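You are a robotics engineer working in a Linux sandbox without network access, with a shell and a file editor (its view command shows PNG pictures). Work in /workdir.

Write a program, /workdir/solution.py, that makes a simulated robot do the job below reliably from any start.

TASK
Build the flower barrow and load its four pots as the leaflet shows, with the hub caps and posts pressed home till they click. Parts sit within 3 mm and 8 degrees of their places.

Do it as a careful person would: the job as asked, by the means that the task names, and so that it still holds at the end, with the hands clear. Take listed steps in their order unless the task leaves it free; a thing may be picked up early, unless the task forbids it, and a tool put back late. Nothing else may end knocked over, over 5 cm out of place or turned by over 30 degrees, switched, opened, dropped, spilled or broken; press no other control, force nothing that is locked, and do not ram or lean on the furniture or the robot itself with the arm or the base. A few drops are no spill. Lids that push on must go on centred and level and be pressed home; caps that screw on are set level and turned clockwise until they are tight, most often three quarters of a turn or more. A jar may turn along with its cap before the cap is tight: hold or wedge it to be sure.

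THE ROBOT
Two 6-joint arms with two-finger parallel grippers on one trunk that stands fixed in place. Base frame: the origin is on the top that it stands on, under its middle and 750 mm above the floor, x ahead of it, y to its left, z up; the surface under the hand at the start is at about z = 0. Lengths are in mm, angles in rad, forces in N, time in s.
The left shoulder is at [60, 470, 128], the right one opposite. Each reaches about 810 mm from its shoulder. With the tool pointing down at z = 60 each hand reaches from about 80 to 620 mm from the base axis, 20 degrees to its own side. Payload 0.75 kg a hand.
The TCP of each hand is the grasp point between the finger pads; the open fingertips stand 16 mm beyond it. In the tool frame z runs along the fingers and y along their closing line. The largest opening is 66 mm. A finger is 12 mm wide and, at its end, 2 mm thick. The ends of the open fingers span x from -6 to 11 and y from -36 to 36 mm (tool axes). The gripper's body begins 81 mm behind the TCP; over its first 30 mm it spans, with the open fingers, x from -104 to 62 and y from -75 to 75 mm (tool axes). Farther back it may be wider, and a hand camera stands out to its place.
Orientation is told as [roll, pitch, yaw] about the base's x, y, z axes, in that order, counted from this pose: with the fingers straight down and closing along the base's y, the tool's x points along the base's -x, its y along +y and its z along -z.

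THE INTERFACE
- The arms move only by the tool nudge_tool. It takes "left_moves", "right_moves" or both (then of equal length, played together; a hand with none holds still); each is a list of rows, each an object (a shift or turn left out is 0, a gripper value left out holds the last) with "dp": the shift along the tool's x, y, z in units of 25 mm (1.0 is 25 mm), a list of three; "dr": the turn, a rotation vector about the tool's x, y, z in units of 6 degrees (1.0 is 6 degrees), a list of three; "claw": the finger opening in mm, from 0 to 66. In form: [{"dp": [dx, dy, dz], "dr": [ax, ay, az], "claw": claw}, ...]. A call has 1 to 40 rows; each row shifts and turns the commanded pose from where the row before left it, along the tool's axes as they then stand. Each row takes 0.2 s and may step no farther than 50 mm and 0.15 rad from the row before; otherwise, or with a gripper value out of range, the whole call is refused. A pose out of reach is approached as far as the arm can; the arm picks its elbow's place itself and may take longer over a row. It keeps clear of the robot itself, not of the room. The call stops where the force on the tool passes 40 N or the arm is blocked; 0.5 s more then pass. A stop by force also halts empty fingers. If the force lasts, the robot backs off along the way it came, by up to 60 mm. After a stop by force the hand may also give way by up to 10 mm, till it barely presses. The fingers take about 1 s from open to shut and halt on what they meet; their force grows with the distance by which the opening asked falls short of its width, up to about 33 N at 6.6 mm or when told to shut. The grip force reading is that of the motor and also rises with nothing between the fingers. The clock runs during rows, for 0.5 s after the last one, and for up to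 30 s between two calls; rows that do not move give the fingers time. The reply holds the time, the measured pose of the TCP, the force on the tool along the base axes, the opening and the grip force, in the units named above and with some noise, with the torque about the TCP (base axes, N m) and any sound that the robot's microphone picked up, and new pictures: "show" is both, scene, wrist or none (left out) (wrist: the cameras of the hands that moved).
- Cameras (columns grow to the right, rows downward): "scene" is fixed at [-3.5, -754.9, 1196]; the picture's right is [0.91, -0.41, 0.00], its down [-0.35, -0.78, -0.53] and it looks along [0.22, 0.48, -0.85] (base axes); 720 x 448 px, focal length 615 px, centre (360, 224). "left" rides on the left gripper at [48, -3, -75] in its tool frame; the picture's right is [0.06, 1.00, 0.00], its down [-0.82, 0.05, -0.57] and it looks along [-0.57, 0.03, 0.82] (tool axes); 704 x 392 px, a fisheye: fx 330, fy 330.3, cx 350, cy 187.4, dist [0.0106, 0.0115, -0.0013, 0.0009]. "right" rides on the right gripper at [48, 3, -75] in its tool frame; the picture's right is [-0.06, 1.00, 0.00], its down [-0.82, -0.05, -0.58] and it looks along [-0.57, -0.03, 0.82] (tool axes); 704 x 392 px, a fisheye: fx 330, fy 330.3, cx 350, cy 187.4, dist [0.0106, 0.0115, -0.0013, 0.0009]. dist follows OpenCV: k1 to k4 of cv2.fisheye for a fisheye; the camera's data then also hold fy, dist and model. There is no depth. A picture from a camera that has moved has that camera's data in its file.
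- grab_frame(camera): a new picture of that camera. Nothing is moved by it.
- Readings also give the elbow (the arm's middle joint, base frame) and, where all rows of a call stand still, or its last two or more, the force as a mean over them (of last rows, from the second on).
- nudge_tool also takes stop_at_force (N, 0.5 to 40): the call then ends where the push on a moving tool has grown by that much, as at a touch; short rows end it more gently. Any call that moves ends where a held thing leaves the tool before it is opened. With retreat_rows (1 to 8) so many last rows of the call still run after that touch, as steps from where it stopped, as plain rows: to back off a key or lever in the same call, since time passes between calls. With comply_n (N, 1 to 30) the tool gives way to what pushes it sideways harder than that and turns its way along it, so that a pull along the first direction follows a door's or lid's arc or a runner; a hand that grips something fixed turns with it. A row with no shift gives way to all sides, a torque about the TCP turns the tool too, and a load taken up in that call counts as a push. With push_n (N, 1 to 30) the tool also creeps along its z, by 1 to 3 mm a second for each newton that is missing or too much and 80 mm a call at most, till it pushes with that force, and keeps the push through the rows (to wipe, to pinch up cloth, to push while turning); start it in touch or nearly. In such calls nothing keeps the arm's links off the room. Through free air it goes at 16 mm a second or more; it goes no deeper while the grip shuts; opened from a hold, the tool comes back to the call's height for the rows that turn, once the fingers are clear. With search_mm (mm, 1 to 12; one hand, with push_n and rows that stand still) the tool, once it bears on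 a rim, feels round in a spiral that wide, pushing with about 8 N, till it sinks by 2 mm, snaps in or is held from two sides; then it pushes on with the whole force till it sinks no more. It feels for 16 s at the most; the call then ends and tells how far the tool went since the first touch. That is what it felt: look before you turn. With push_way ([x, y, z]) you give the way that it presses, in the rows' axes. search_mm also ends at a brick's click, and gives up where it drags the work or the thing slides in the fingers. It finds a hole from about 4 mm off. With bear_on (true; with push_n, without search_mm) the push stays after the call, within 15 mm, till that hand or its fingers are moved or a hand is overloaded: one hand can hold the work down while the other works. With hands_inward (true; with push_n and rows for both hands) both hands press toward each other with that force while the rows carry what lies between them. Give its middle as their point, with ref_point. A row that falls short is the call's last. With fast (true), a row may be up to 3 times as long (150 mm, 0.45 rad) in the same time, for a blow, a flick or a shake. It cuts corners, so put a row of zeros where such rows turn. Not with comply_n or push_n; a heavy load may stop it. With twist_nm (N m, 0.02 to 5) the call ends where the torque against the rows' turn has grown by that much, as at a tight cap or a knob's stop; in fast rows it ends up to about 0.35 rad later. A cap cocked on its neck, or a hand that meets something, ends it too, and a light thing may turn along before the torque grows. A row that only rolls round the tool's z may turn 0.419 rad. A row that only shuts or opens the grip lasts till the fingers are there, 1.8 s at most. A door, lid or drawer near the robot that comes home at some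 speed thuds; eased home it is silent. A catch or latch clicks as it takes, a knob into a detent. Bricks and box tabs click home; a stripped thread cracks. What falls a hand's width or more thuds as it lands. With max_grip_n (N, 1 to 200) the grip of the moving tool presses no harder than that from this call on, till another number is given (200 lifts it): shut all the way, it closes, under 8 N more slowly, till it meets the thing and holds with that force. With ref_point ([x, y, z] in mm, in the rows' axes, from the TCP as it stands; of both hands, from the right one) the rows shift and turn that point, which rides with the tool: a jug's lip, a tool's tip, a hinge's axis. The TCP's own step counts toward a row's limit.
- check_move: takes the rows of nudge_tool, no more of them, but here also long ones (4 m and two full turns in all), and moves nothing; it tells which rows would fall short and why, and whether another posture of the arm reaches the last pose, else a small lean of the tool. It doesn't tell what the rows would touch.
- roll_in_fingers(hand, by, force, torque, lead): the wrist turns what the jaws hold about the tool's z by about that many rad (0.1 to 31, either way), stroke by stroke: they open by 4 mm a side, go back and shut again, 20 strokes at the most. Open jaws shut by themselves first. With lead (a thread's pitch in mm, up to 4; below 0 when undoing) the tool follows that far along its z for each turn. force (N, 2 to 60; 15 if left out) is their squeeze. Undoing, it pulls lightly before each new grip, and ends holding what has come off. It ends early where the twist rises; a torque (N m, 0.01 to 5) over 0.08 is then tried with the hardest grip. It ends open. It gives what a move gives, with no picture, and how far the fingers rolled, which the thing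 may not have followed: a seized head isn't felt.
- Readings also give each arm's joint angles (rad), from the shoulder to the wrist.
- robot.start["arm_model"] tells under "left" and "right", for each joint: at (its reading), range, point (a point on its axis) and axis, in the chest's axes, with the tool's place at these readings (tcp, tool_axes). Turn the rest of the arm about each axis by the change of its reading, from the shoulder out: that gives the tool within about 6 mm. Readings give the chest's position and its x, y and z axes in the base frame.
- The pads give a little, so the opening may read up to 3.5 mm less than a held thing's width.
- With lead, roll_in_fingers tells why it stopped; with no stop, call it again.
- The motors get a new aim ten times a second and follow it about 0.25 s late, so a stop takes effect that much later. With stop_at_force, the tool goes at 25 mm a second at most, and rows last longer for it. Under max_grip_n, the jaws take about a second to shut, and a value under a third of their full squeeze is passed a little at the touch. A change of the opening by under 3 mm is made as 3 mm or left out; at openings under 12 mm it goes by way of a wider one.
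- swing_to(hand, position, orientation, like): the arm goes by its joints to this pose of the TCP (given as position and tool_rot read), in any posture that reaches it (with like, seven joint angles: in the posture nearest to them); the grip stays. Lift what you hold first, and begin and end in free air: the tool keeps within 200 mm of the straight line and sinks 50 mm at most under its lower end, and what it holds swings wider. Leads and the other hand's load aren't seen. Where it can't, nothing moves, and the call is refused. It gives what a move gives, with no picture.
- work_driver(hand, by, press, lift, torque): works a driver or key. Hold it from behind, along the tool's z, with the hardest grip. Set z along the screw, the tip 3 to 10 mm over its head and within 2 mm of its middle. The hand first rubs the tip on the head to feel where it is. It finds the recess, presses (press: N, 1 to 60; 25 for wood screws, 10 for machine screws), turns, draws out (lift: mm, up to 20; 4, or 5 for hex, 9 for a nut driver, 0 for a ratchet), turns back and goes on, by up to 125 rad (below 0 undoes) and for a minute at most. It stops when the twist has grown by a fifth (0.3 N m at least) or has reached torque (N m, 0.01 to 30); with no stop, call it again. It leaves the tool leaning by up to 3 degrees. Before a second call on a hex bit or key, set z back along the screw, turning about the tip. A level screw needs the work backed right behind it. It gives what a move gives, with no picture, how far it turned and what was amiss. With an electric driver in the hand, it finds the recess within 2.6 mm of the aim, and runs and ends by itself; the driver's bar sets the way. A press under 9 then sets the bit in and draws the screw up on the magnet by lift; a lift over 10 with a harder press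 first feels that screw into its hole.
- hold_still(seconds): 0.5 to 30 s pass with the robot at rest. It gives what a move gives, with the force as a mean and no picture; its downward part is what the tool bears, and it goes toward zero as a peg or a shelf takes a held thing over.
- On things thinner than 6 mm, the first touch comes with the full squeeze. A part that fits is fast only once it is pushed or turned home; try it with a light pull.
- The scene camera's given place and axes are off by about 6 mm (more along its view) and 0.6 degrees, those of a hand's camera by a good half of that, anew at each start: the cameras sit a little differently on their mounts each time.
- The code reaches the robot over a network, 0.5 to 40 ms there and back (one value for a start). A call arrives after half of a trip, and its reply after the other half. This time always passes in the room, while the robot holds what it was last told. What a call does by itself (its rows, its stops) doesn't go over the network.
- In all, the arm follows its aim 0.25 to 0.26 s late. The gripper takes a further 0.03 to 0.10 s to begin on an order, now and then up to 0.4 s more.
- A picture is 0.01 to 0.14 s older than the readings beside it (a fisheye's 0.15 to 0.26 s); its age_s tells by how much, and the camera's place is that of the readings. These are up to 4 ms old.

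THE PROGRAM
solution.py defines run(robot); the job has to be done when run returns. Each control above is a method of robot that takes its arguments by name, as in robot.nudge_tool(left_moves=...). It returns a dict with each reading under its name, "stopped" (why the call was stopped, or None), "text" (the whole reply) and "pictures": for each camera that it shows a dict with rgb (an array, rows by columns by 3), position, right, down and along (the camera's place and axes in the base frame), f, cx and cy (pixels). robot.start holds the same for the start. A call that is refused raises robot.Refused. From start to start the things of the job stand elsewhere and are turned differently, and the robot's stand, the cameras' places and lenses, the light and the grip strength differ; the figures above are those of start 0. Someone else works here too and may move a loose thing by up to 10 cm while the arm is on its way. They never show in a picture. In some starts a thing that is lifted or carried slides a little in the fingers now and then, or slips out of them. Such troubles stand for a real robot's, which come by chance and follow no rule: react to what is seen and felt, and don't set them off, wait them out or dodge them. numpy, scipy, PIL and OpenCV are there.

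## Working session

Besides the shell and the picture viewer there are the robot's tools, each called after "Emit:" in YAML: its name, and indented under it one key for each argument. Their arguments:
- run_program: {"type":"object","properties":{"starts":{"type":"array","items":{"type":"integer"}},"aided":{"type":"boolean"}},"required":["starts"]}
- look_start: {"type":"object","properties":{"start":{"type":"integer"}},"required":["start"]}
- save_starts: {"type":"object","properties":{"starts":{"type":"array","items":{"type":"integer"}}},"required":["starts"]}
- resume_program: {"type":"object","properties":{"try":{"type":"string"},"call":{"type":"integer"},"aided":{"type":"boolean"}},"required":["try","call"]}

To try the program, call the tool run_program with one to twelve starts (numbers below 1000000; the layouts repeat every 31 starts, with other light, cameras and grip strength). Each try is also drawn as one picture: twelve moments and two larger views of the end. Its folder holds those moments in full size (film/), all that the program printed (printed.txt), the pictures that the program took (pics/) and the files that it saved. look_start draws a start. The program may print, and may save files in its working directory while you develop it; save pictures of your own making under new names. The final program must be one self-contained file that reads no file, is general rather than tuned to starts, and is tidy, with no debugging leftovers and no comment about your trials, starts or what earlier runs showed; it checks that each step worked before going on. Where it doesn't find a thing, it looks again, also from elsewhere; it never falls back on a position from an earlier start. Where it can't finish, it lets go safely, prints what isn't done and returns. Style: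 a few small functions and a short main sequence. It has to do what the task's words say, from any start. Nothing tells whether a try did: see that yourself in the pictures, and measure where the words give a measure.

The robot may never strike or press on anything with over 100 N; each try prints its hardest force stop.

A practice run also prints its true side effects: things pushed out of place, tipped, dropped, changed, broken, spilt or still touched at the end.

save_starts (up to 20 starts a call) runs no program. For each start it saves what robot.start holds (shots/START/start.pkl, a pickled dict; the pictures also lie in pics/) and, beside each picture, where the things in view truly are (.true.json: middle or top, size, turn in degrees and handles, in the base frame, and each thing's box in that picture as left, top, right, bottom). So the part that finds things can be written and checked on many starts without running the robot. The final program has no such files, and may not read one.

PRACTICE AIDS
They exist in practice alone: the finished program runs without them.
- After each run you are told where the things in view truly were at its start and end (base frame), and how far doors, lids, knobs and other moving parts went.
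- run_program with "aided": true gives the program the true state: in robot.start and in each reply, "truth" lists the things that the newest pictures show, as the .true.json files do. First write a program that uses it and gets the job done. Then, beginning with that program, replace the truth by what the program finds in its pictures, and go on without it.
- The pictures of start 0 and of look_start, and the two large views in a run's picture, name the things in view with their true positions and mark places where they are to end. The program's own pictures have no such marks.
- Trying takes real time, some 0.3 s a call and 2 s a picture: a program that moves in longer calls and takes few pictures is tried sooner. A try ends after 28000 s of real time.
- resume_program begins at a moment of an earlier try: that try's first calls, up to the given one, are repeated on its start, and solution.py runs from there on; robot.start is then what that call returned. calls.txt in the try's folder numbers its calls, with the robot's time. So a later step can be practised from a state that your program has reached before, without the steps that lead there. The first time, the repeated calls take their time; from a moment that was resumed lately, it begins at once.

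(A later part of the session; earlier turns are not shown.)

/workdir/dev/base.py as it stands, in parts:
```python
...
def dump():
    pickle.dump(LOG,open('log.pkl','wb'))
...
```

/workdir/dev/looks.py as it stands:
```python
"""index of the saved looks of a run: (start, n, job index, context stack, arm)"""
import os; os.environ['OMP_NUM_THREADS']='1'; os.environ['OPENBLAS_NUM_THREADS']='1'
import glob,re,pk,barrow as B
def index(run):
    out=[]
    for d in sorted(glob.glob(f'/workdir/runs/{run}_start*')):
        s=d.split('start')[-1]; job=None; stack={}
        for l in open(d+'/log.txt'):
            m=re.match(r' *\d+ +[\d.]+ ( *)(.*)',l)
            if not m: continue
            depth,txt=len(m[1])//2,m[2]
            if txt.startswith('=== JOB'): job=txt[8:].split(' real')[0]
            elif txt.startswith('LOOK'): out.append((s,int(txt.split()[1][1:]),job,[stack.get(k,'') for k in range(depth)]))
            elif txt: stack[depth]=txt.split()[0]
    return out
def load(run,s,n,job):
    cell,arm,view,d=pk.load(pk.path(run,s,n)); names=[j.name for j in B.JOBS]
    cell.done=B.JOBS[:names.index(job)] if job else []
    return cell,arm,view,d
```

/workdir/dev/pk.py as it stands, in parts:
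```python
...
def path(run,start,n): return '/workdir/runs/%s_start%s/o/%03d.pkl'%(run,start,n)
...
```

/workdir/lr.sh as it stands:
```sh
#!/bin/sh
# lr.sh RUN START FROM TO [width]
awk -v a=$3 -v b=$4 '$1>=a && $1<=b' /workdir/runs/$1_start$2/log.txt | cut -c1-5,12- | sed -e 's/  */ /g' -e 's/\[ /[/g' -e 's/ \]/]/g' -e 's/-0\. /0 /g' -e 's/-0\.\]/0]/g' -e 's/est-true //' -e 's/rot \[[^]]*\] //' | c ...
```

```bash
cd /workdir; cat src/g_skills.py
```

```text
# ---------------------------------------------------------------- handling

RISE = 1.2  # how far a hand rides up when it presses sideways


def backed_off(tool, share=1.0):
    return shift(z=22 * share) @ tool @ shift(z=-28 * share)


def eyeing(tool):
    """The pose from which the camera sees what the fingers are to take."""
    return shift(z=20) @ tool @ shift(16, 0, -45)


def take_poses(tool):
    return [tool, backed_off(tool, 0.5), eyeing(tool)]


def put_poses(kind, place, hold):
    """The tool's poses with the part in its place, before it, and after letting go."""
    return [place @ hold, shift(z=40) @ place @ shift(z=kind.depth + 11) @ hold, backed_off(place @ hold)]


def ease(arm, room, poses, opening):
    """How well the hand can take these poses, by clearance, joint range and past troubles; below 0 it can't."""
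    joints = [arm.backward(pose) for pose in poses] if poses[0][2, 2] < -0.4 else [None]
    room_to_move = min(map(comfort, joints))
    if room_to_move < 0 or abs(np.diff(joints, axis=0)).max() > 0.7:
        return -1.0
    hand, gap = hand_balls(min(OPEN, round(opening))), min(14.0, *map(foot_gap, poses))
    for q in joints:
        balls = arm.balls(q, hand)
        gap = min(gap, room.gap(balls, fine=True, table=False))
        if gap < 0 or (balls[:, 2] < balls[:, 3] - 1).any():
            return -1.0
    troubles = sum(norm(joints[0] - other) < 0.5 for other in arm.shunned)
    return (gap + 30 * min(room_to_move, 0.45) - 4 * poses[0][2, 2]) * 0.7 ** troubles


def take_hold(cell, arm, part, hold, width):
    """Closes the fingers on a part, with the tool at this pose in the part's axes."""
    if arm.claw != OPEN:
        arm.set_claw(OPEN)
    part.ground()
    cell.handled = part
    cell.travel(arm, eyeing(part.pose @ hold))
    view = arm.look()
    carried = isinstance(part.parent, Thing) and sight(cell, view, part.parent, LOOSE, 10).good
    fallen = part.parent is None and part.pose[2, 2] < 0.95
    if not sight(cell, view, part, NUDGED if carried else LYING if fallen else LOOSE, 5 if carried else 10, alone=True).good:
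        raise Trouble(f"the {part.name} isn't where it was")
    opening = min(OPEN, width + part.kind.play)
    if opening < OPEN:
        arm.set_claw(opening)
    arm.settle(backed_off(part.pose @ hold, 0.45), 2, 2, lax=Z)
    arm.settle(part.pose @ hold, 1.6, 3)
    arm.set_claw(0)
    if not max(0.5, width - 5) < arm.width < width + 4:
        withdraw(arm, opening)
        raise Trouble(f"the fingers didn't close on the {part.name}")
    part.put(part.pose, arm)
    part.local = shift(y=-apply(part.local @ hold, PINCH)[1]) @ part.local


def lift(arm):
    arm.slide(shift(z=14) @ arm.pose, 4, free=False, rest=0)
    arm.slide(shift(z=25) @ arm.pose)


def withdraw(arm, opening):
    arm.set_claw(min(OPEN, opening))
    arm.slide(backed_off(arm.pose, 0.5), 6, free=False, rest=0)
    arm.slide(backed_off(arm.pose, 0.8))


def set_down(cell, arm, thing, spot):
    def tool(height):
        return shift(z=height) @ spot @ inverse(thing.local)

    cell.travel(arm, tool(22))
    sight_load(cell, arm.look(), thing)
    arm.settle(tool(6), 2.5, 2)
    arm.slide(tool(-1.5), 3, free=False)
    thing.put(shift(*(thing.pose - spot)[:2, 3]) @ spot, None)
    withdraw(arm, arm.width + 7)


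def shed(cell, arm):
    """Lowers what a hand holds onto a free spot till it touches, and lets go; the thing then counts as lost."""
    thing, hand, room = cell.load(arm), cell.laden_hand(arm), Room(cell.standing())
    tools = [shift(x, -y * arm.side, hand[:, 2].max() + 30) @ DOWN for x, y in product(range(200, 450, 40), range(100, 450, 40))]
    cell.travel(arm, max(tools, key=lambda tool: min(90, room.gap(move_balls(tool, hand), table=False)) - apart(tool, arm.pose) / 50))
    arm.push(-Z, 4, 28)
    arm.relax()
    thing.put(level(thing.pose), None)
    thing.lost = True
    withdraw(arm, OPEN)


def touch(cell, arm, hold):
    """Sets shut fingertips on the barrow."""
    body = cell["body"]
    if arm.claw != OPEN:
        arm.set_claw(OPEN)
    cell.travel(arm, backed_off(body.pose @ hold, 1.5))
    if not sight(cell, arm.look(), body, LOOSE, 15).good:
        raise Trouble("the body isn't where it was")
    arm.set_claw(0)
    arm.settle(shift(z=8) @ body.pose @ hold, 2.5, 2)
    arm.slide(body.pose @ hold, 3, free=False, rest=0)


def press_till_click(cell, arm):
    """Presses straight down, ever harder, till all push fits have clicked, and eases off the same way."""
    spot, lead, forces = arm.pose, np.zeros(3), [5, 11, 17, 22, 26, 30, 33]
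    while forces:
        arm.press([(shift(*lead) @ spot, -forces[0] * Z)])
        lead += 0.7 * (apply(spot, PINCH) - apply(arm.pose, PINCH)) * [1, 1, 0]
        forces = forces[1:] if len(cell.clicks) < PUSH_FITS else []
    arm.press([(shift(*lead * share) @ spot, -17 * share * Z) for share in (1, 0.5, 0)] + [(shift(z=8) @ spot, 0 * Z)])


class Fitting:
    """A part on its way into its seat on a base."""

    def __init__(self, cell, job):
        self.cell, self.job, self.part, self.base = cell, job, cell[job.name], cell[job.base]
        self.kind, self.misses, self.on_posts = self.part.kind, [], self.part.kind in (AWNING, SIGN)
        self.clicks = sum(cell[j.name].kind.snaps for j in JOBS[:JOBS.index(job) + 1])

    @property
    def arm(self):
        return self.part.parent

    @property
    def place(self):
        return self.base.pose @ self.job.seat

    @property
    def inward(self):
        return -self.place[:3, 2]

    @property
    def pegs(self):
        return apply(self.part.local, self.kind.pegs)

    @property
    def clicked(self):
        """Whether all push fits up to this one have been heard to click home."""
        return len(self.cell.clicks) >= self.clicks

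    def tool(self, out, aside=(0, 0), skew=0.0):
        """The tool's pose with the part so far out of its seat."""
        return self.place @ shift(*aside, out) @ spin("z", skew) @ inverse(self.part.local)

    def offsets(self):
        """Where the pegs are, in the seat's axes, from where they belong."""
        return apply(inverse(self.place) @ self.part.pose, self.kind.pegs) - self.kind.pegs

    def entered(self):
        offsets, upright = self.offsets(), -self.inward @ self.part.pose[:3, 2] > 0.95
        return bool(upright and -5 < offsets[:, 2].max() < self.kind.depth - 3.5 and norm(offsets[:, :2]).max() < 4)

    def lodged(self):
        """Tells whether the part, left to itself, has its pegs in their holes; it is then given the axes of its seat."""
        if self.part.parent in self.cell.arms:
            return False
        self.part.local = self.part.local @ max(self.kind.spins, key=lambda s: (inverse(self.place) @ self.part.pose @ s).trace())
        if self.entered():
            self.part.put(self.part.pose, self.base)
        return self.entered()

    def look(self):
        """Corrects how the part lies in the fingers and where the base is."""
        view = self.arm.look()
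        held = sight_load(self.cell, view, self.part, *(END_ON, ()) if self.kind in (RAIL, SIGN) else ())
        if self.kind is AWNING:
            self.watch()
        else:
            base = sight(self.cell, view, self.base, NUDGED)
            if base.quality < 0.65:
                base = sight(self.cell, view, self.base, SHOVED, 16)
            if not (base.good or base.hidden):
                raise Trouble(f"the {self.base.name} isn't where it was")
        if held.quality < 0.3 or self.kind is AWNING and not held.good:
            raise Trouble(f"the {self.part.name} lies askew in the fingers")

    def watch(self):
        """Has the other hand see where the base is under the part, which hides it from its own camera."""
        view = self.arm.mate.look()
        part = search(self.cell, view, self.part, WATCHED, 8)
        view.pose = shift(*(self.part.pose - part.pose)[:3, 3]) @ view.pose
        self.base.ground()
        if not (part.good and sight(self.cell, view, self.base, WATCHED_BASE, 16).good):
            raise Trouble(f"the {self.base.name} isn't where it was")

    def witness(self):
        """Has the other hand look across the part, which its own camera sees end on; tells whether that saw it."""
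        cell, part = self.cell, self.part
        view = look_at(cell, [part, self.base], [self.arm.mate], (200, 320), self.arm.pose[:3, 1]).look()
        base = search(cell, view, self.base, ROUGH, 10)
        view.pose = self.base.pose @ inverse(base.pose) @ view.pose
        return base.good and (sight_rail(cell, view, part) if self.kind is RAIL else sight_load(cell, view, part, SIDE_ON).good)

    def approach(self):
        """Brings the part near its seat, and sees how the two lie to each other."""
        cell, arm, self.misses = self.cell, self.arm, []
        self.base.ground()
        cell.travel(arm, shift(z=32) @ self.tool(self.kind.depth + 11))
        if self.kind is AWNING:
            look_at(cell, [self.part, self.base, cell["post 1"], cell["post 2"]], [arm.mate], (270, 380), clearance=55)
            return self.look()
        view = arm.look()
        seen = sight_load(cell, view, self.part, *(END_ON, ()) if self.kind is RAIL else ()).good
        if not sight(cell, view, self.base, LOOSE, 16).good:
            raise Trouble(f"the {self.base.name} isn't where it was")
        if self.kind in (RAIL, SIGN):
            seen = self.witness() or self.witness()
            cell.park(arm.mate)
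        if not seen:
            raise Trouble(f"the {self.part.name} lies askew in the fingers")

    def doubt(self):
        """How far off the pegs may be across their holes: most of all along the camera's sight."""
        ray = unit(apply(inverse(self.place), self.arm.view.pose[:3, 3]) - self.kind.pegs.mean(0))[:2]
        return 1.4 * np.eye(2) + np.outer(ray, ray) * (self.kind is not AWNING)

    def likeliest(self):
        """Where the hole most likely is, given where the pegs have missed it."""
        grid = np.array(list(product(np.arange(-3.9, 4, 0.3), repeat=2)))
        odds = np.exp(-norm(grid @ np.linalg.inv(self.doubt())) ** 2 / 1.5)
        for miss in self.misses:
            odds *= 1 - 0.7 * np.exp(-norm(grid - miss) ** 2 / 1.5)
        return grid[odds.argmax()]

    def lower(self, aside):
        """Lets the part down in short steps, each aimed anew so as not to bend the posts, till it is well in or held up."""
        for sunk in (-0.5, 2, 4.5, 7):
            self.arm.slide(self.tool(self.kind.depth - sunk, aside), free=False)
            if self.offsets()[:, 2].mean() > self.kind.depth - sunk + 3:
                break

    def wiggle(self, aside):
        """Presses the pegs on their holes and, till they go in, rubs them round."""
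        arm, depth, push, skew = self.arm, self.kind.depth, self.job.touch * self.inward, 1.2 * (len(self.kind.pegs) > 1)
        ring = [self.tool(depth - 2, aside + self.doubt() @ [cos(a), sin(a)], skew * sin(a * 1.5)) for a in np.arange(1, 12) * pi / 4]
        for poses in ring[:6], ring[6:] + [self.tool(depth - 2, aside)]:
            if not self.entered():
                arm.press([(pose, push) for pose in poses], self.pegs.mean(0))

    def peck(self):
        """Sets the pegs on their holes and feels for these; tells whether they went in."""
        arm, depth, aside, push = self.arm, self.kind.depth, self.likeliest(), self.job.touch * self.inward
        for out in (11, 7.5, 4.5):
            arm.slide(self.tool(depth + out, aside))
        self.look()
        arm.settle(self.tool(depth + 2.5, aside), 0.9, 4, self.pegs, self.inward)
        aside = aside - RISE * Z @ self.place[:3, :2]
        if self.on_posts:
            self.lower(aside)
        else:
            steps = [(self.tool(depth - 2, aside), k * push) for k in (0, 0.3, 0.6, 1)]
            arm.press([(self.tool(depth + 0.5, aside), 0 * push)] + steps, self.pegs.mean(0))
        tried = self.offsets()[:, :2].mean(0)
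        if self.kind is not AWNING:
            self.wiggle(aside)
        if self.kind.snaps:
            arm.push(self.inward, 7, 6, comply_n=2)
        self.look()
        if self.entered() or self.kind.snaps and self.clicked:
            return True
        self.misses.append(tried)
        self.back_out()
        return False

    def back_out(self):
        """Draws the part clear of its seat, if it is near."""
        offsets = self.offsets()
        if max(norm(offsets[:, :2]).min(), offsets[:, 2].min()) < self.kind.depth + 12:
            self.arm.relax()
            self.arm.slide(shift(*self.inward * min(-2, offsets[:, 2].min() - self.kind.depth - 6)) @ self.arm.pose, 4, free=False)

    def insert(self):
        """Finds the holes with the pegs, in a few rounds of tries."""
        for _ in range(2):
            self.approach()
            if any(self.peck() for _ in range(4)):
                return
        raise Trouble(f"the {self.part.name} didn't go in")

    def push_home(self, again):
        """Pushes the part in, ever harder, till it is home; a push fit has to click. A cap slides in the fingers, so one push is all."""
        for attempt in range(again, again + (1 if self.kind is CAP else 3)):
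            self.arm.push(self.inward, min(30, 18 + 5 * attempt) if self.kind.snaps else 4 + 3 * attempt, comply_n=2)
            self.look()
            if self.clicked if self.kind.snaps else self.offsets()[:, 2].max() < 1.5:
                return
            if not self.entered():
                raise Trouble(f"the {self.part.name} has missed its seat")

    def let_go(self):
        arm = self.arm
        if not self.on_posts:
            arm.relax()
        self.part.homes.append((self.base, self.job.seat))
        self.part.put(self.place if self.on_posts or self.kind.snaps and self.clicked else self.part.pose, self.base)
        withdraw(arm, arm.width + 7)
        arm.set_claw(OPEN)

    def fit(self, lodged):
        """Takes the held part home and lets go; after a trouble it leaves the part clear of its seat, or home."""
        try:
            if not lodged:
                self.insert()
            if lodged or not self.on_posts:
                self.push_home(lodged)
        except Trouble:
            if not (self.kind.snaps and self.clicked):
                self.back_out()
                raise
        self.let_go()

    def home(self, arm=None):
        """Looks whether the part sits in its place, first with this hand from where it is; a push fit must have clicked."""
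        cell, part, rail = self.cell, self.part, self.kind is RAIL
        for attempt in range(3):
            if attempt or rail or not arm:
                arm = look_at(cell, [part, self.base], cell.free_arms, across=self.place[:3, 1] if rail else None)
            view = arm.look()
            seen = sight(cell, view, self.base, LOOSE, 10).good and (
                sight_rail(cell, view, part) if rail else sight(cell, view, part, SEATED, 6, alone=True).good)
            if seen and abs(self.offsets()).max() < 2.8 and -self.inward @ part.pose[:3, 2] > cos(radians(6)):
                if self.clicked or not self.kind.snaps:
                    part.local = self.job.seat
                return self.clicked or not self.kind.snaps
        return False
```

```bash
cd /workdir; cat src/c_vision.py; grep -n -A22 "def post_shape" src/b_shapes.py; sed -n 1,30p src/b_shapes.py | cut -c1-170
```

```text
# ---------------------------------------------------------------- pictures

HUES = {WOOD: (0, 0, 0.045), WHITE: (-0.07, 0.12, 0.05), GREY: (-0.15, 0.3, 0.06), TAN: (0.14, -0.2, 0.07),
        GREEN: (-0.52, 0, 0.14), MOSS: (-0.38, -0.45, 0.12), PINK: (0.65, 0.33, 0.18), BLUE: (-0.41, 0.54, 0.13),
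        PURPLE: (0.2, 0.6, 0.14), YELLOW: (0.16, -0.85, 0.17)}


def sigmoid(x):
    return 1 / (1 + np.exp(-np.clip(x, -30, 30)))


def sample(image, pixels):
    pixels = pixels.astype(np.float32)
    return cv2.remap(image, pixels[..., 0], pixels[..., 1], cv2.INTER_LINEAR, borderMode=cv2.BORDER_REPLICATE)


def tints_of(rgb):
    """How much (0 to 255) each pixel is of each colour; the table's own hue tells the cast of the light."""
    r, g, b = cv2.split(cv2.GaussianBlur(rgb, (0, 0), 0.7))
    red, blue, odds = np.log((r + 6) / (g + 6)), np.log((b + 6) / (g + 6)), {}
    dark, bright, glare = sigmoid((68 - np.maximum(np.maximum(r, g), b)) / 7), sigmoid((r - 248) / 2), sigmoid((g - 248) / 2)
    lit, cast = np.column_stack([hue[dark + bright < 0.1][::7] for hue in (red, blue)]), np.array([0.16, -0.27])
    for width in (0.06, 0.04, 0.03):
        weights = np.exp(-0.5 * (norm(lit - cast) / width) ** 2)
        cast = (weights @ lit + 30 * cast) / (weights.sum() + 30)
    red, blue = red - float(cast[0]), blue - float(cast[1])
    for colour, (its_red, its_blue, width) in HUES.items():
        far = (np.minimum(np.maximum(red, its_red), red + 0.35 * bright) - its_red) ** 2 + (blue - its_blue) ** 2
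        odds[colour] = np.exp(-np.minimum(far / (2 * width ** 2), 30)) * (1 - (glare if colour in (WOOD, WHITE, TAN, PINK) else bright))
        odds[colour] += glare * (colour in (WOOD, WHITE))
    total = sum(odds.values()) + 1e-3
    tints = {colour: odds[colour] / total * (1 - dark * (colour < GREEN)) for colour in odds}
    pale = tints[WOOD] + tints[WHITE]
    tints |= {DARK: dark, PALE: pale, PRINT: tints[WHITE], INK: 1 - pale}
    return {colour: cv2.convertScaleAbs(tint, alpha=255) for colour, tint in tints.items()}


class View:
    """A hand camera's picture, taken from a pose, with the shape of the hands that block its sight."""

    def __init__(self, picture, pose, hands):
        self.rgb, self.pose, self.hands = picture["rgb"].astype(np.float32), pose, hands
        self.focal = np.array([picture["f"], picture["fy"]])
        self.centre, self.lens = np.array([picture["cx"], picture["cy"]]), picture["dist"]
        self.tints = tints_of(self.rgb)

    def bend(self, angle):
        square, (k1, k2, k3, k4) = angle * angle, self.lens
        return angle * (1 + square * (k1 + square * (k2 + square * (k3 + square * k4))))

    def project(self, points):
        seen = apply(inverse(self.pose), points)
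        radius = norm(seen[..., :2])[..., None] + 1e-9
        return seen[..., :2] / radius * self.bend(np.arctan2(radius, seen[..., 2:])) * self.focal + self.centre

    def rays(self, pixels):
        flat = (pixels - self.centre) / self.focal
        angle = radius = norm(flat)[..., None] + 1e-9
        for _ in range(4):
            angle = angle * radius / self.bend(angle)
        return np.concatenate([flat / radius * np.sin(angle), np.cos(angle)], -1) @ self.pose[:3, :3].T

    def shows(self, pixels, margin=4):
        inside = (pixels > margin) & (pixels < np.array(self.rgb.shape[1::-1]) - margin)
        return inside.all(-1) & (norm(pixels - self.centre) < 339 - margin)


class Edges:
    """The edge points of a shape that a view should show, and the colours on either side of them."""

    def __init__(self, view, shape, pose, cover):
        self.view, eye = view, apply(inverse(pose), view.pose[:3, 3])
        points, tangents = shape.outline(eye)
        pixels, depth = view.project(apply(pose, points)), norm(points - eye)
        along = view.project(apply(pose, points + tangents / 2)) - pixels
        keep = np.flatnonzero(view.shows(pixels) & (norm(along) * depth / view.focal[0] > 0.12))
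        rays = unit(points[keep] - eye)
        keep = keep[(shape.cast(eye, rays, -0.25)[0] > depth[keep] - 0.5)
                    & (cover.cast(view.pose[:3, 3], rays @ pose[:3, :3].T, 0.8)[0] > depth[keep] - 1.5)]
        patches = np.c_[pixels[keep] // 3, (np.arctan2(*along[keep].T) + 0.5) % pi // 0.8]
        keep = keep[np.unique(patches, axis=0, return_index=True)[1]]
        self.points, self.along = points[keep], unit(along[keep])
        self.across = self.along[:, ::-1] * [1, -1]
        beside = [shape.cast(eye, view.rays(pixels[keep] + k * self.across) @ pose[:3, :3])[1] for k in (-1.8, 1.8, -3.8, 3.8)]
        self.sides = np.where(np.equal(beside[:2], beside[2:]), beside[:2], PLAIN)

    def pixels(self, pose):
        return self.view.project(apply(pose, self.points))

    def match(self, pose, reach):
        """Where the picture has an edge within reach of each point, and how well that suits."""
        steps, pixels = np.arange(-reach - 3, reach + 4.0), self.pixels(pose)
        lines = pixels[:, None] + steps[:, None] * self.across[:, None]
        profile = sum(sample(self.view.rgb, lines + k * self.along[:, None]) for k in (-1.2, 0, 1.2)) / 3
        rise = norm(profile[:, 2:] - profile[:, :-2])
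        inner, light = rise[:, 2:-2], (profile[:, 2:-4] + profile[:, 4:-2]).mean(2) / 2
        score = np.tanh(inner / (light + 25) / 0.3) * ((inner >= rise[:, 1:-3]) & (inner > rise[:, 3:-1]) & (inner > 5))
        for colour in set(self.sides.flat) - set(range(GREEN)):
            tint, sides = sample(self.view.tints[colour], lines) / 255, (np.s_[:-6], np.s_[6:])
            shaded = np.maximum(tint, sample(self.view.tints[DARK], lines) / 350) if colour == BLUE else tint
            for i in (0, 1):
                mine = self.sides[i] == colour
                score[mine] *= shaded[mine, sides[i]] * (1 - 0.85 * tint[mine, sides[1 - i]] * (self.sides[1 - i][mine, None] == 0))
        best, rows = (score * np.exp(-0.5 * (steps[3:-3] / (0.6 * reach + 0.5)) ** 2)).argmax(1), np.arange(len(score))
        a, b, c = (rise[rows, best + k] for k in (1, 2, 3))
        offset = steps[best + 3] + np.clip((a - c) / 2 / np.minimum(a - 2 * b + c, -1e-3), -0.6, 0.6)
        return pixels + offset[:, None] * self.across, score[rows, best] * (score[rows, best] > 0.08)


class Fit:
    """A shape's pose, fitted to a view's edges from a guess with a given spread (mm and degrees, in these axes).

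    Of the edge points in view, count is how many were matched and quality their share; balance is the count beyond half.
    """

    def __init__(self, view, shape, guess, spread, cover, reaches, axes=np.eye(4)):
        guess, axes = rigid(guess), rigid(axes)
        self.pose, self.good, self.hidden = guess, False, True
        self.quality = self.count = self.merit = self.balance = 0
        prior = np.diag(1 / (np.array(spread) * ([1] * 3 + [pi / 180] * 3)) ** 2)

        def moved(six):
            return self.pose @ axes @ twist(six) @ inverse(axes)

        for stage, reach in enumerate(reaches):
            if stage % 2 == 0:
                edges = Edges(view, shape, self.pose, cover)
            if len(edges.points) < 8:
                return
            found, weights = edges.match(self.pose, reach)

            def misfit(pose):
                return ((edges.pixels(pose) - found) * edges.across).sum(1)

            errors, sizes = misfit(self.pose), [0.05] * 3 + [5e-4] * 3
            slopes = np.column_stack([(misfit(moved(d)) - errors) / d.sum() for d in np.diag(sizes)])
            for narrowing in (2, 3.5, 5, 6.5):
                scale = max(0.5, reach / narrowing)
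                trust = weights / (1 + (errors / scale) ** 2) ** 1.5
                trust /= max(0.6, scale) ** 2 * max(1, trust.sum() / 60)
                pull = slopes.T @ (trust * errors) + prior @ untwist(inverse(guess @ axes) @ self.pose @ axes)
                self.pose = moved(-np.linalg.solve(slopes.T @ (slopes * trust[:, None]) + prior, pull))
                errors = misfit(self.pose)
        matched = (abs(errors) < 1) & (weights > 0)
        self.quality, self.count = matched.mean(), matched.sum()
        self.good, self.hidden = self.quality >= 0.5 and self.count >= 14, len(matched) < 24
        self.merit, self.balance = self.quality ** 2 * self.count, self.count - len(matched) / 2


166:def post_shape():
167-    s = Shape(2.5)
168-    s.tube(0 * Z, 105 * Z, 6, TAN)
169-    s.tube(105 * Z, 116 * Z, 2.4, rims=(0, 1))
170-    s.tube(-8 * Z, 0 * Z, 3, rims=(1, 0))
171-    return s
172-
173-
174-def awning_shape():
175-    s = Shape(3, 32.55)
176-    s.box((-122, 122), (-12, 12), (11, 23), WHITE)
177-    for k in SIDES:
178-        slope = [(0, y * k, z) for y, z in ((12, 22.2), (29.5, 12.3), (29.5, 9.3), (12, 19.2))]
179-        s.prism(slope - 122 * X, 244 * X, WHITE)
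180-        s.box((-122, 122), sorted((27.5 * k, 29.5 * k)), (0, 11.2), edges=False)
181-        s.line((-122, 29.5 * k, 0), (122, 29.5 * k, 0))
182-        for z in (11, 23):
183-            s.ring((108 * k, 0, z), Z, 2.6)
184-            s.line((-10.3, 2.3 * k, z), (10.3, 2.3 * k, z), 1.5)
185-            s.line((10.3 * k, -2.3, z), (10.3 * k, 2.3, z), 1.5)
186-        for x in np.arange(-3, 4) * s.period - 8.15:
187-            s.prism(slope + x * X + 0.05 * Z, 16.3 * X, PINK, edges=False)
188-            s.line(slope[0] + x * X, slope[1] + x * X)
# ---------------------------------------------------------------- shapes

PLAIN, WOOD, WHITE, GREY, TAN, PRINT, INK, PALE, GREEN, MOSS, PINK, BLUE, PURPLE, YELLOW, DARK = range(1, 16)
X, Y, Z = np.eye(3)
SIDES = (1, -1)


class Shape:
    """Convex solids and the edges to be seen on them; a pattern along x repeats with the period."""

    def __init__(self, step=3.0, period=0.0):
        self.step, self.period, self.tubes, self.colours = step, period, [], np.zeros(0, int)
        self.points, self.tangents = np.zeros((0, 3)), np.zeros((0, 3))
        self.planes, self.balls = np.zeros((0, 26, 4)), np.zeros((0, 4))

    def edge(self, points, tangents):
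        self.points = np.vstack([self.points, points])
        self.tangents = np.vstack([self.tangents, np.broadcast_to(tangents, points.shape)])

    def dots(self, a, b, step=None):
        a, b = np.array(a, float), np.array(b, float)
        count = max(1, int(norm(b - a) / (step or self.step) + 0.37))
        return a + np.outer((np.arange(count) + 0.5) / count, b - a), np.tile(unit(b - a), (count, 1))

    def line(self, a, b, step=None):
        self.edge(*self.dots(a, b, step))

    def path(self, corners):
        for a, b in zip(corners, corners[1:]):
            self.line(a, b)
```

```bash
cd /workdir; ./lr.sh 026 114 111 135 170 | grep -v -E "move |relax|claw|look_at"; cat sheet.py
```

```text
 111 !! stopped: DROPPED the post 1 at [145.2 -6.3 183.] 
 111 TROUBLE the left arm was stopped: DROPPED the post 1 at [145.2 -6.3 183.]
 111 back_out
 111 -> back_out None offsets [0.9 0.6 48.5]
 111 recover
 120 survey body,post 1
 123 LOOK #33 right
 123 find body
 123 search body q 0.91 n 440 moved [2.2 -0.6 0 0. 0. 2.3] [[-1. 2.2 0] yaw 0.2 tilt 0.0/0]
 123 -> found [253. -9.6 0] [[-1. 2.2 0] yaw 0.2 tilt 0.0/0]
 123 find post 1
 123 search post 1 q 0.26 n 11 moved [-6.1 -1.5 0. 0. 0 0] [[-226.6 -139.8 48.] yaw -37.9 tilt 0.0/90]
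 123 detect post 1 q 0.53 [366.8 359.6 5.9] on [[37. 38.7 -68.1] yaw -0.4 tilt 90.0/0]
 125 LOOK #34 left
 125 detect post 1 q 0.88 [323.6 348.5 5.9] on [[-6.3 26.8 -68.1] yaw 0.5 tilt 90.0/0]
 125 examine post 1
 127 LOOK #35 left
 129 LOOK #36 left
 131 LOOK #37 left
 133 LOOK #38 left
 133 search post 1 q 0.81 n 47 moved [-0.4 9.7 -5.9 3.2 0.2 0.2] [[3.9 27. -61.5] yaw 0.8 tilt 93.2/0]
 133 search post 1 q 0.74 n 48 moved [-1.5 -0.9 0.2 1. 1. 0.1] [[-2.2 27.8 -70.] yaw 1.5 tilt 91.0/0]
 133 search post 1 q 0.75 n 52 moved [-0.4 -1.5 -0.4 -0.8 -0.9 -0.1] [[-1.5 28.3 -68.9] yaw -0.3 tilt 89.2/0]
 133 search post 1 q 0.84 n 57 moved [-0.4 0.9 -0.8 1. 0.5 0.] [[-1.3 27.1 -68.2] yaw 1.0 tilt 91.0/0]
 133 -> examined q 0.75 [327.9 348.9 5.9] [[-2. 27.1 -68.1] yaw 0.6 tilt 90.0/0] 60/0.75/t89 59/0.74/t89 59/0.69/t90 last 63/0.77/t90
 133 -> found [327.9 348.9 5.9] [[-2. 27.1 -68.1] yaw 0.6 tilt 90.0/0]
 133 === JOB post 1 real 298s cpu 20s
 133 do_job post 1
 133 make_way post 1
 133 carry post 1
 133 hand_over post 1
 133 carry post 1
 133 make_room
 133 carry body
 135 take_hold left body [0. -3.5 64.5] 20
import sys,cv2,numpy as np,glob
d=glob.glob('/workdir/runs/'+sys.argv[1]+'*')[0] if '_' not in sys.argv[1] else '/workdir/runs/'+sys.argv[1].replace('_','_start')
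args=[a for a in sys.argv[2:] if ':' not in a]; crop=[a for a in sys.argv[2:] if ':' in a]
ims=[cv2.imread(d+'/o/%03d.jpg'%int(a)) for a in args]
if crop: x0,y0,x1,y1=map(int,crop[0].split(':')); ims=[i[2*y0:2*y1,2*x0:2*x1] for i in ims]
for i,a in zip(ims,args): cv2.putText(i,a,(8,i.shape[0]-10),0,1.0,(255,255,255),2)
c=1 if len(ims)==1 else 2 if len(ims)<=4 or not crop else 3
while len(ims)%c: ims.append(ims[0]*0)
o=np.vstack([np.hstack(ims[i:i+c]) for i in range(0,len(ims),c)]); s=min(1,1500/o.shape[1])
cv2.imwrite('/workdir/v/a.png',cv2.resize(o,None,fx=s,fy=s,interpolation=cv2.INTER_AREA))
```

```bash
cd /workdir; python sheet.py 026_114 33 35 70 72; cp v/a.png v/b.png;  ./lr.sh 026 114 245 266 170 | grep -E "LOOK|detect|examined"
```

```text
 251 LOOK #74 left
 251 detect post 1 q 0.63 [311.8 -282.4 5.9] on [[-56.4 -466.2 -0.1] yaw -42.5 tilt 90.0/90]
 253 LOOK #75 right
 253 detect post 1 q 0.00 [311.8 -282.4 5.9] on [[-56.4 -466.2 -0.1] yaw -42.5 tilt 90.0/90]
 255 LOOK #76 left
 255 detect post 1 q 0.28 [270.9 270.5 20.9] on block [[-4.2 -53.9 0.9] yaw 0.2 tilt 1.1/0]
 257 LOOK #77 right
 257 detect post 1 q 0.86 [322.2 159.9 5.9] on [[-8.9 -12.9 -0.1] yaw -0.4 tilt 90.0/90]
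 259 LOOK #78 left
 261 LOOK #79 left
 263 LOOK #80 right
 265 LOOK #81 left
 265 -> examined q 0.56 [330.5 173.2 5.9] [[-0.8 0.2 -0.1] yaw -0.7 tilt 90.0/90] 50/0.56/t89 -38/0.40/t89 -41/0.44/t90 last -3/0.53/t90
```

View /workdir/v/b.png

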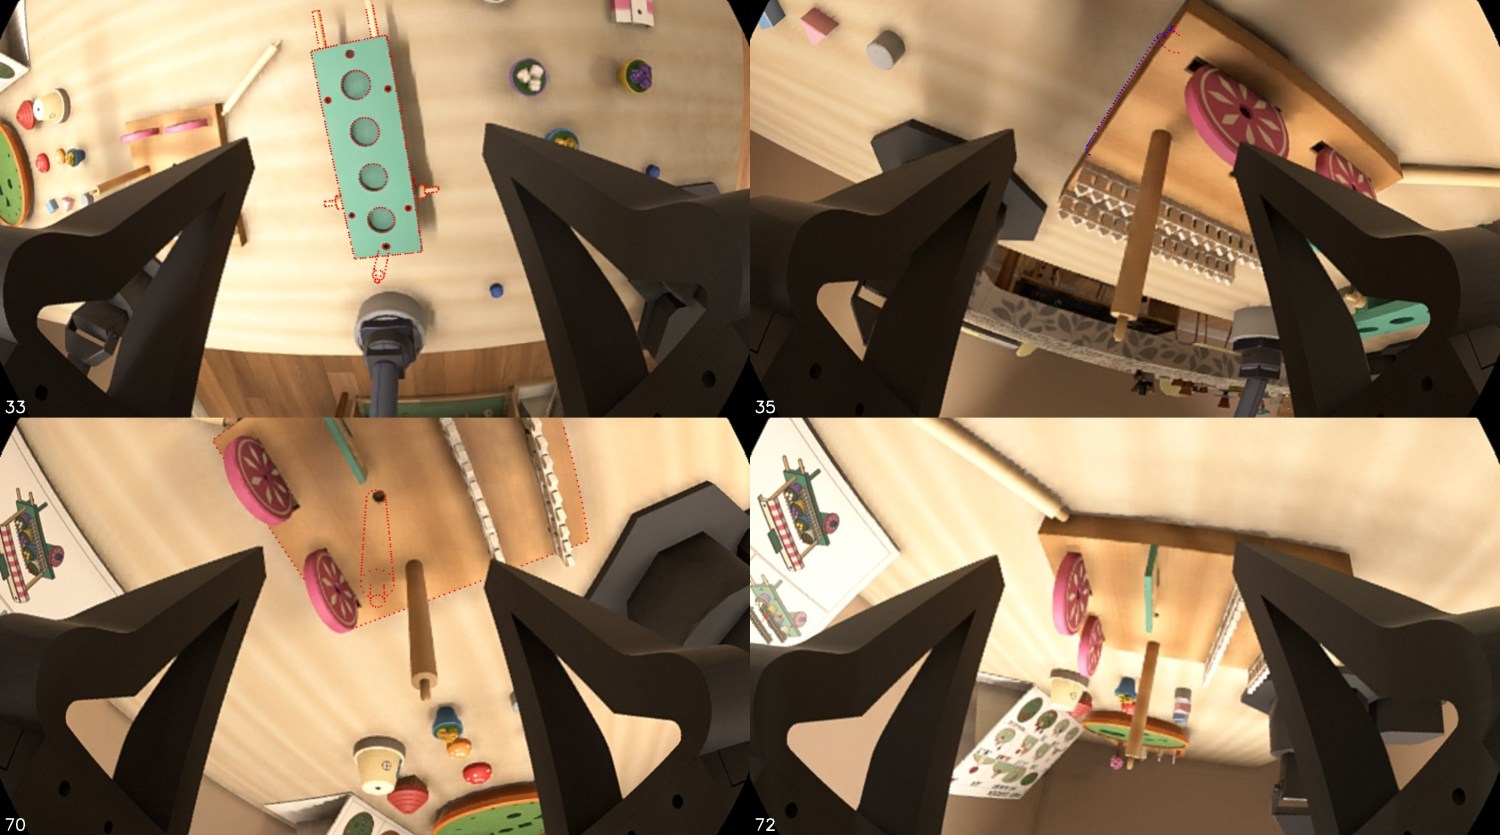

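```bash
cd /workdir; ./lr.sh 026 117 136 195 175 | grep -v -E "move |look_at|  offsets" | cut -c1-175 | head -70
```

```text
 136 LOOK #39 left
 136 search post 1 q 0.73 n 95 moved [-9.1 -16.3 -24.7 10.9 -4.8 -10.] [[-20.2 1.4 -26.2] yaw -3.4 tilt 100.4/90]
 136 search post 1 q 0.75 n 92 moved [-17. -39.4 -27.2 9.5 -4.2 5.] [[-25.9 -1.7 -48.6] yaw -4.1 tilt 99.7/90]
 136 search post 1 q 0.71 n 85 moved [-27.4 -27.2 36.5 10.8 -10.6 5.8] [[11.3 -54.8 -37.9] yaw -10.6 tilt 101.2/90]
 136 search post 1 q 0.74 n 97 moved [-2.8 -20.1 15.6 -1.6 0.3 1.1] [[19.1 -16.4 -18.7] yaw 0.8 tilt 88.4/90]
 136 -> examined q 0.61 [299.7 349.8 11.2] [[7.1 -2.7 0.6] yaw -0.2 tilt 94.9/90] 28/0.57/t90 5/0.51/t90 0/0.51/t90 last 60/0.61/t94
 136 -> found [299.7 349.8 11.2] [[7.1 -2.7 0.6] yaw -0.2 tilt 94.9/90]
 136 === JOB post 1 real 315s cpu 21s
 136 do_job post 1
 136 make_way post 1
 136 carry post 1
 137 take_hold left post 1 [0. 11. 57.5] 12
 139 LOOK #40 left
 139 search post 1 q 0.59 n 71 moved [-0.8 -0.1 -0.9 0 0.9 -0.1] [[6.4 -2. 0.6] yaw 0.7 tilt 94.9/90]
 140 claw l 30 -> 30.1 F [-2.2 0.6 -0.7]
 143 claw l 0 -> 10.4 F [-1.8 2. 8.5]
 145 set_down left post 1 [406.8 221.8 5.9]
 147 LOOK #41 left
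 147 sight_load post 1 q 0.89 n 70 moved [0.3 -5.5 -1.3 -4.6 -0.3 0] [[6.2 2.6 -0.9] yaw 3.7 tilt 85.7/85]
 149 withdraw left 17.4
 150 claw l 17.4 -> 16.6 F [-3.5 1.8 13.2]
 152 take_hold left post 1 [8.7 8.7 71.3] 12
 153 claw l 66 -> 65.9 F [1.4 -0.2 -2.1]
 155 LOOK #42 left
 155 search post 1 q 0.76 n 77 moved [-0.7 0.7 -3.2 0.7 0.7 0] [[4.6 0. -0.1] yaw 0.0 tilt 90.0/90]
 156 claw l 30 -> 29.9 F [-1. 0. 0.8]
 161 claw l 0 -> 10.4 F [-1.2 3.3 7.7]
 163 touch right [108. -7.1 68.6]
 165 LOOK #43 right
 165 search body q 0.86 n 393 moved [0.9 -1.1 -0.2 0.1 0.2 0.1] [[5.9 1.2 -0.3] yaw -0.2 tilt 0.2/0]
 166 claw r 0 -> 0.0 F [-2.2 -3.1 -0.3]
 169 PUSH r 14 moved [5.4 4.7 -0.6] F [1.1 -2.7 15.]
 169 approach
 172 LOOK #44 left
 172 sight_load post 1 q 0.70 n 52 moved [0.2 0.3 0.5 -0.5 0.4 0] [[5.9 -0.8 1.9] yaw -89.6 tilt 0.5/0]
 172 search body q 0.78 n 54 moved [3.7 -4.5 3.5 0.5 0.1 2.3] [[5.5 -0.5 -1.5] yaw 0.1 tilt 0.5/3]
 172 -> approach None offsets [-5. 11.3 45.2]
 172 peck
 175 look
 176 LOOK #45 left
 176 sight_load post 1 q 0.71 n 52 moved [0.1 0 0.3 0 -0.1 0.] [[5.2 -0.6 1.2] yaw -89.8 tilt 0.4/1]
 176 search body q 0.63 n 64 moved [0.1 -0.7 0.3 0. 0. -0.4] [[5.9 -1.2 0.8] yaw -0.3 tilt 0.5/2]
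 176 search body q 0.68 n 66 moved [0.1 0. 0.6 0 0. 0.1] [[6. -1.2 1.4] yaw -0.2 tilt 0.6/2]
 176 -> look None offsets [-0.2 -0.3 11.5]
 177 offsets [-0.6 5.3 -2.] mateF [-1.7 -3.1 12.2]
 178 offsets [-0.5 3.8 -2.] mateF [-0.3 -1.9 17.1]
 179 PUSH l 7 moved [0.1 -2.1 -0.2] F [-1.6 2.1 7.5]
 179 offsets [-1.8 1.1 -2.2] mateF [-0.4 -0.1 14.5]
 179 look
 180 LOOK #46 left
 180 sight_load post 1 q 0.73 n 49 moved [3. 3.7 -2.2 2.9 -2.3 -0.2] [[6.1 0.5 -0.9] yaw 88.3 tilt 4.6/3]
 180 search body q 0.58 n 59 moved [-0.8 3.6 -0.6 0 0 0.6] [[5. 0.2 3.8] yaw 0.4 tilt 0.5/0]
 180 search body q 0.68 n 67 moved [0 -0.4 -2.5 0. 0 -0.7] [[5.2 -0.4 1.3] yaw -0.3 tilt 0.5/0]
 180 -> look None offsets [2.3 1.7 -1.1]
 180 -> peck True offsets [2.3 1.7 -1.1]
 180 push_home False
 181 PUSH l 18 moved [-1. -4.8 -1.2] F [-2.6 4.4 18.1]
 181 offsets [-1.5 -4.7 -2.4] mateF [0.5 0.3 14.8]
 181 look
 182 LOOK #47 left
 182 sight_load post 1 q 0.74 n 61 moved [2.2 4.9 -2.6 3.8 -1.6 -0.6] [[6.1 0.7 -3.7] yaw 85.2 tilt 6.7/7]
 182 search body q 0.66 n 61 moved [-0.8 -0.5 -0.1 0 0. 0] [[4.6 -1.2 1.2] yaw -0.3 tilt 0.5/0]
 182 -> look None offsets [1.5 1.2 -4.6]
 183 PUSH l 23 moved [-0.6 -1.3 -0.5] F [-3.3 2.5 25.1]
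 183 offsets [-0.1 -0.9 -5.3] mateF [0.7 -0.8 15.2]
 183 look
 184 LOOK #48 left
 184 sight_load post 1 q 0.72 n 58 moved [1.6 1.5 -0.9 1.2 -1.3 0.1] [[5.7 0.8 -5.1] yaw 85.3 tilt 7.4/8]
 184 search body q 0.69 n 56 moved [0.4 -0.3 -0.2 0 0 0] [[5.1 -1.3 1.] yaw -0.3 tilt 0.5/0]
 184 -> look None offsets [1.2 1.1 -5.7]
```

```bash
cd /workdir; ./lr.sh 026 119 98 120 175 | grep -v -E "look_at" | cut -c1-175 | head -60
```

```text
 98 move l 3 to [351. 194.8 122.1] err [-0.3 -1. -0.7] F [-0.4 0.7 -2.6] w 10.4 
 98 touch right [105.5 2.5 69.5]
 99 claw r 66 -> 66.0 F [1.4 -0.7 0.7]
 100 move r 14 to [125.9 -37.7 133.5] err [-2.9 -0.4 1.9] F [-1.1 -3.9 -0.7] w 66.0 
 101 LOOK #30 right
 101 search body q 0.93 n 308 moved [0.1 0.2 -0.2 0.3 0.1 -0.3] [[-1.2 -1.2 -0.3] yaw -0.3 tilt 0.3/0]
 102 claw r 0 -> 0.0 F [-1.3 -2.9 -0.9]
 103 move r 6 to [125.5 -37.2 66.2] err [-1.7 -1.7 -2.6] F [0.3 0.8 1.7] w 0.0 
 104 move r 1 to [125.5 -37.2 66.2] err [-1.5 2.7 2.8] F [-0.2 0.3 -1.5] w 0.0 
 105 move r 4 to [125.5 -37.2 58.2] err [-1.3 -0.5 1.2] F [-0.5 -1.1 12.6] w 0.0 
 106 PUSH r 14 moved [0 0.1 0] F [-1.6 -1.2 17.4]
 106 approach
 107 move l 22 to [334.2 16.1 169.8] err [-0.4 -0.9 -1.2] F [-2.1 3.7 -0.7] w 10.4 
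 108 LOOK #31 left
 108 sight_load post 1 q 0.83 n 101 moved [0 0.1 0.9 0.2 -0.1 0] [[0.3 -2.3 0.8] yaw 74.3 tilt 0.0/1]
 108 search body q 0.98 n 408 moved [-1.3 -1.2 -0.9 0.1 0.3 -0.1] [[-0.4 0.2 -1.] yaw -0.4 tilt 0.3/0]
 108 -> approach None offsets [1.4 2. 51.2]
 108 peck
 109 move l 3 to [334.4 17.3 136.5] err [2. 1.8 0.1] F [4.5 -6.1 0.4] w 10.4 
 110 move l 1 to [334.4 17.3 133.] err [-0.6 -0.3 0.6] F [1.4 -0.5 1.1] w 10.4 
 111 move l 1 to [334.4 17.3 130.] err [0. -0.5 -1.4] F [1.2 -2.3 2.4] w 10.4 
 111 look
 112 LOOK #32 left
 112 sight_load post 1 q 0.81 n 99 moved [-0.1 -0.1 0 0 0.1 0.] [[0.1 -2.3 0.4] yaw 75.0 tilt 0.4/1]
 112 search body q 0.87 n 308 moved [0.1 0.3 -0.2 0. -0.1 0.] [[-0.3 -1.1 -1.1] yaw -0.3 tilt 0.2/0]
 112 -> look None offsets [-0.1 0. 11.2]
 113 move l 5 to [334.6 17.1 123.1] err [-0.3 0.5 -4.1] F [2. -1.4 8.7] w 10.4 push [0. 0 -7.]
 113 offsets [0.1 -1.5 1.9] mateF [-1. -0.9 14.8]
 114 PUSH l 7 moved [-0.2 0.3 0.1] F [-0.3 0.7 6.]
 114 offsets [0.4 -1.9 2.] mateF [-1.3 -1. 15.6]
 114 look
 115 LOOK #33 left
 115 sight_load post 1 q 0.81 n 96 moved [-0.2 1.5 0.2 1.4 0.1 0.1] [[-0.2 -2.5 0.5] yaw 73.7 tilt 0.8/1]
 115 search body q 0.84 n 295 moved [0.2 0. -0.1 0 -0.1 0] [[-0.5 -1.1 -1.3] yaw -0.4 tilt 0.2/0]
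 115 -> look None offsets [-0.1 -0.3 2.5]
 115 -> peck True offsets [-0.1 -0.3 2.5]
 115 push_home False
 116 PUSH l 18 moved [0.1 -1.6 -14.4] F [1.8 -2.3 13.5]
 116 offsets [0.2 2.1 -12.] mateF [-2.1 -1. 15.4]
 116 look
 117 LOOK #34 left
 117 sight_load post 1 q 0.64 n 67 moved [-1. -3.6 1.2 -2.9 0.7 -0.1] [[0. -2.3 -13.2] yaw 73.8 tilt 1.8/1]
 117 search body q 0.78 n 274 moved [0.2 0.1 0.3 0 0 0.1] [[-0.6 -1.3 -0.9] yaw -0.3 tilt 0.1/0]
 117 -> look None offsets [-1.1 -1.9 -11.4]
 117 TROUBLE the post 1 has missed its seat
 117 back_out
 118 relax l moved [-0.1 0.2 0] F [0.3 -0.5 2.6] 
 119 move l 7 to [334.2 16.5 129.8] err [-0.8 1.3 -0.7] F [0.3 0.5 -2.6] w 10.4 
 119 -> back_out None offsets [-0.4 -4.2 13.3]
 119 recover
 120 relax l moved [-0.1 0.2 -0.5] F [2.8 -2.9 1.5] 
```

```bash
cd /workdir/dev; cat pk.py | cut -c1-200; cat > t37.py <<'E'
import looks,barrow as B,numpy as np,sys,pk,pickle,glob,os
out=[]
for run in ('024','025','026'):
    for s,n,job,st in looks.index(run):
        if not job or 'post' not in job or 'survey' not in st: continue
        d=pickle.load(open(pk.path(run,s,n),'rb'))
        P=[x for x in d['truth'] if 'awning post' in x['name'] and 60<x.get('tilt',0)<120]
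        out.append((run,s,n,job,'examine' in st,'find' in st,P[0] if P else None))
pickle.dump(out,open('posts.pkl','wb'))
import collections
print(len(out),collections.Counter((o[0],o[1],o[6] is not None) for o in out)); print([o[6] for o in out if o[6]][0])
E
python t37.py 2>&1 | cut -c1-900
```

```text
import pickle,glob,cv2,numpy as np
import barrow as B, wrap
class R: pass
_start=pickle.load(open('/workdir/shots/0/start.pkl','rb'))
def newcell():
    r=R(); r.start=_start; return B.Cell(r)
def viewof(arm,pic,pose=None):
    hands=arm.mate.hand_shape(arm.mate.joints).include(B.fingers_shape(arm.width),arm.pose)
    v=B.View(pic,arm.pose@arm.mount if pose is None else pose,hands); v.picture=pic; return v
def load(f):
    d=pickle.load(open(f,'rb')); pic=dict(d['pic']); pic['rgb']=cv2.imdecode(pic['rgb'],1)
    cell=newcell(); wrap.loadcell(cell,d['cell'])
    arm=cell.left if d['arm']=='left' else cell.right
    view=viewof(arm,pic); view.truth=wrap.S.truth=d['truth']
    for a in cell.arms: a.view=view
    return cell,arm,view,d
def path(run,start,n): return '/workdir/runs/%s_start%s/o/%03d.pkl'%(run,start,n)
def survey_views(run,s,ns,calibrated=True):
    good=load(path(run,s,21))[0]; out=[]
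    for n in ns:
        cell,arm,view,d=load(path(run,s,n))
        if calibrated:
            for a,g in zip(cell.arms,good.arms): a.offsets=g.offsets
        v=viewof(arm,view.picture); v.truth=d['truth']; out.append(v)
    return out
def show(view,items,crop=None,scale=2):
    img=cv2.resize(view.picture['rgb'][...,::-1],None,fx=scale,fy=scale,interpolation=cv2.INTER_CUBIC)
    for shape,pose,cover,col in items:
        for p in B.Edges(view,shape,pose,cover).pixels(pose): cv2.circle(img,(int(((p[0]+.5)*scale-.5)*8),int(((p[1]+.5)*scale-.5)*8)),8,col,-1,cv2.LINE_AA,3)
    return img if crop is None else img[crop[1]*scale:crop[3]*scale,crop[0]*scale:crop[2]*scale]
705 Counter({('026', '108', True): 123, ('025', '102', True): 90, ('026', '114', True): 87, ('025', '100', True): 65, ('026', '117', False): 64, ('026', '113', True): 59, ('026', '111', True): 55, ('025', '103', True): 46, ('024', '15', True): 44, ('026', '119', True): 35, ('026', '116', True): 21, ('026', '117', True): 8, ('024', '15', False): 4, ('026', '116', False): 3, ('026', '114', False): 1})
{'name': 'awning post', 'centre': [359.0, 374.0, 6.0], 'size': [12.0, 12.0, 124.0], 'yaw': -101.0, 'tilt': 90, 'foot_top_z': [-1.0, 13.0]}
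```

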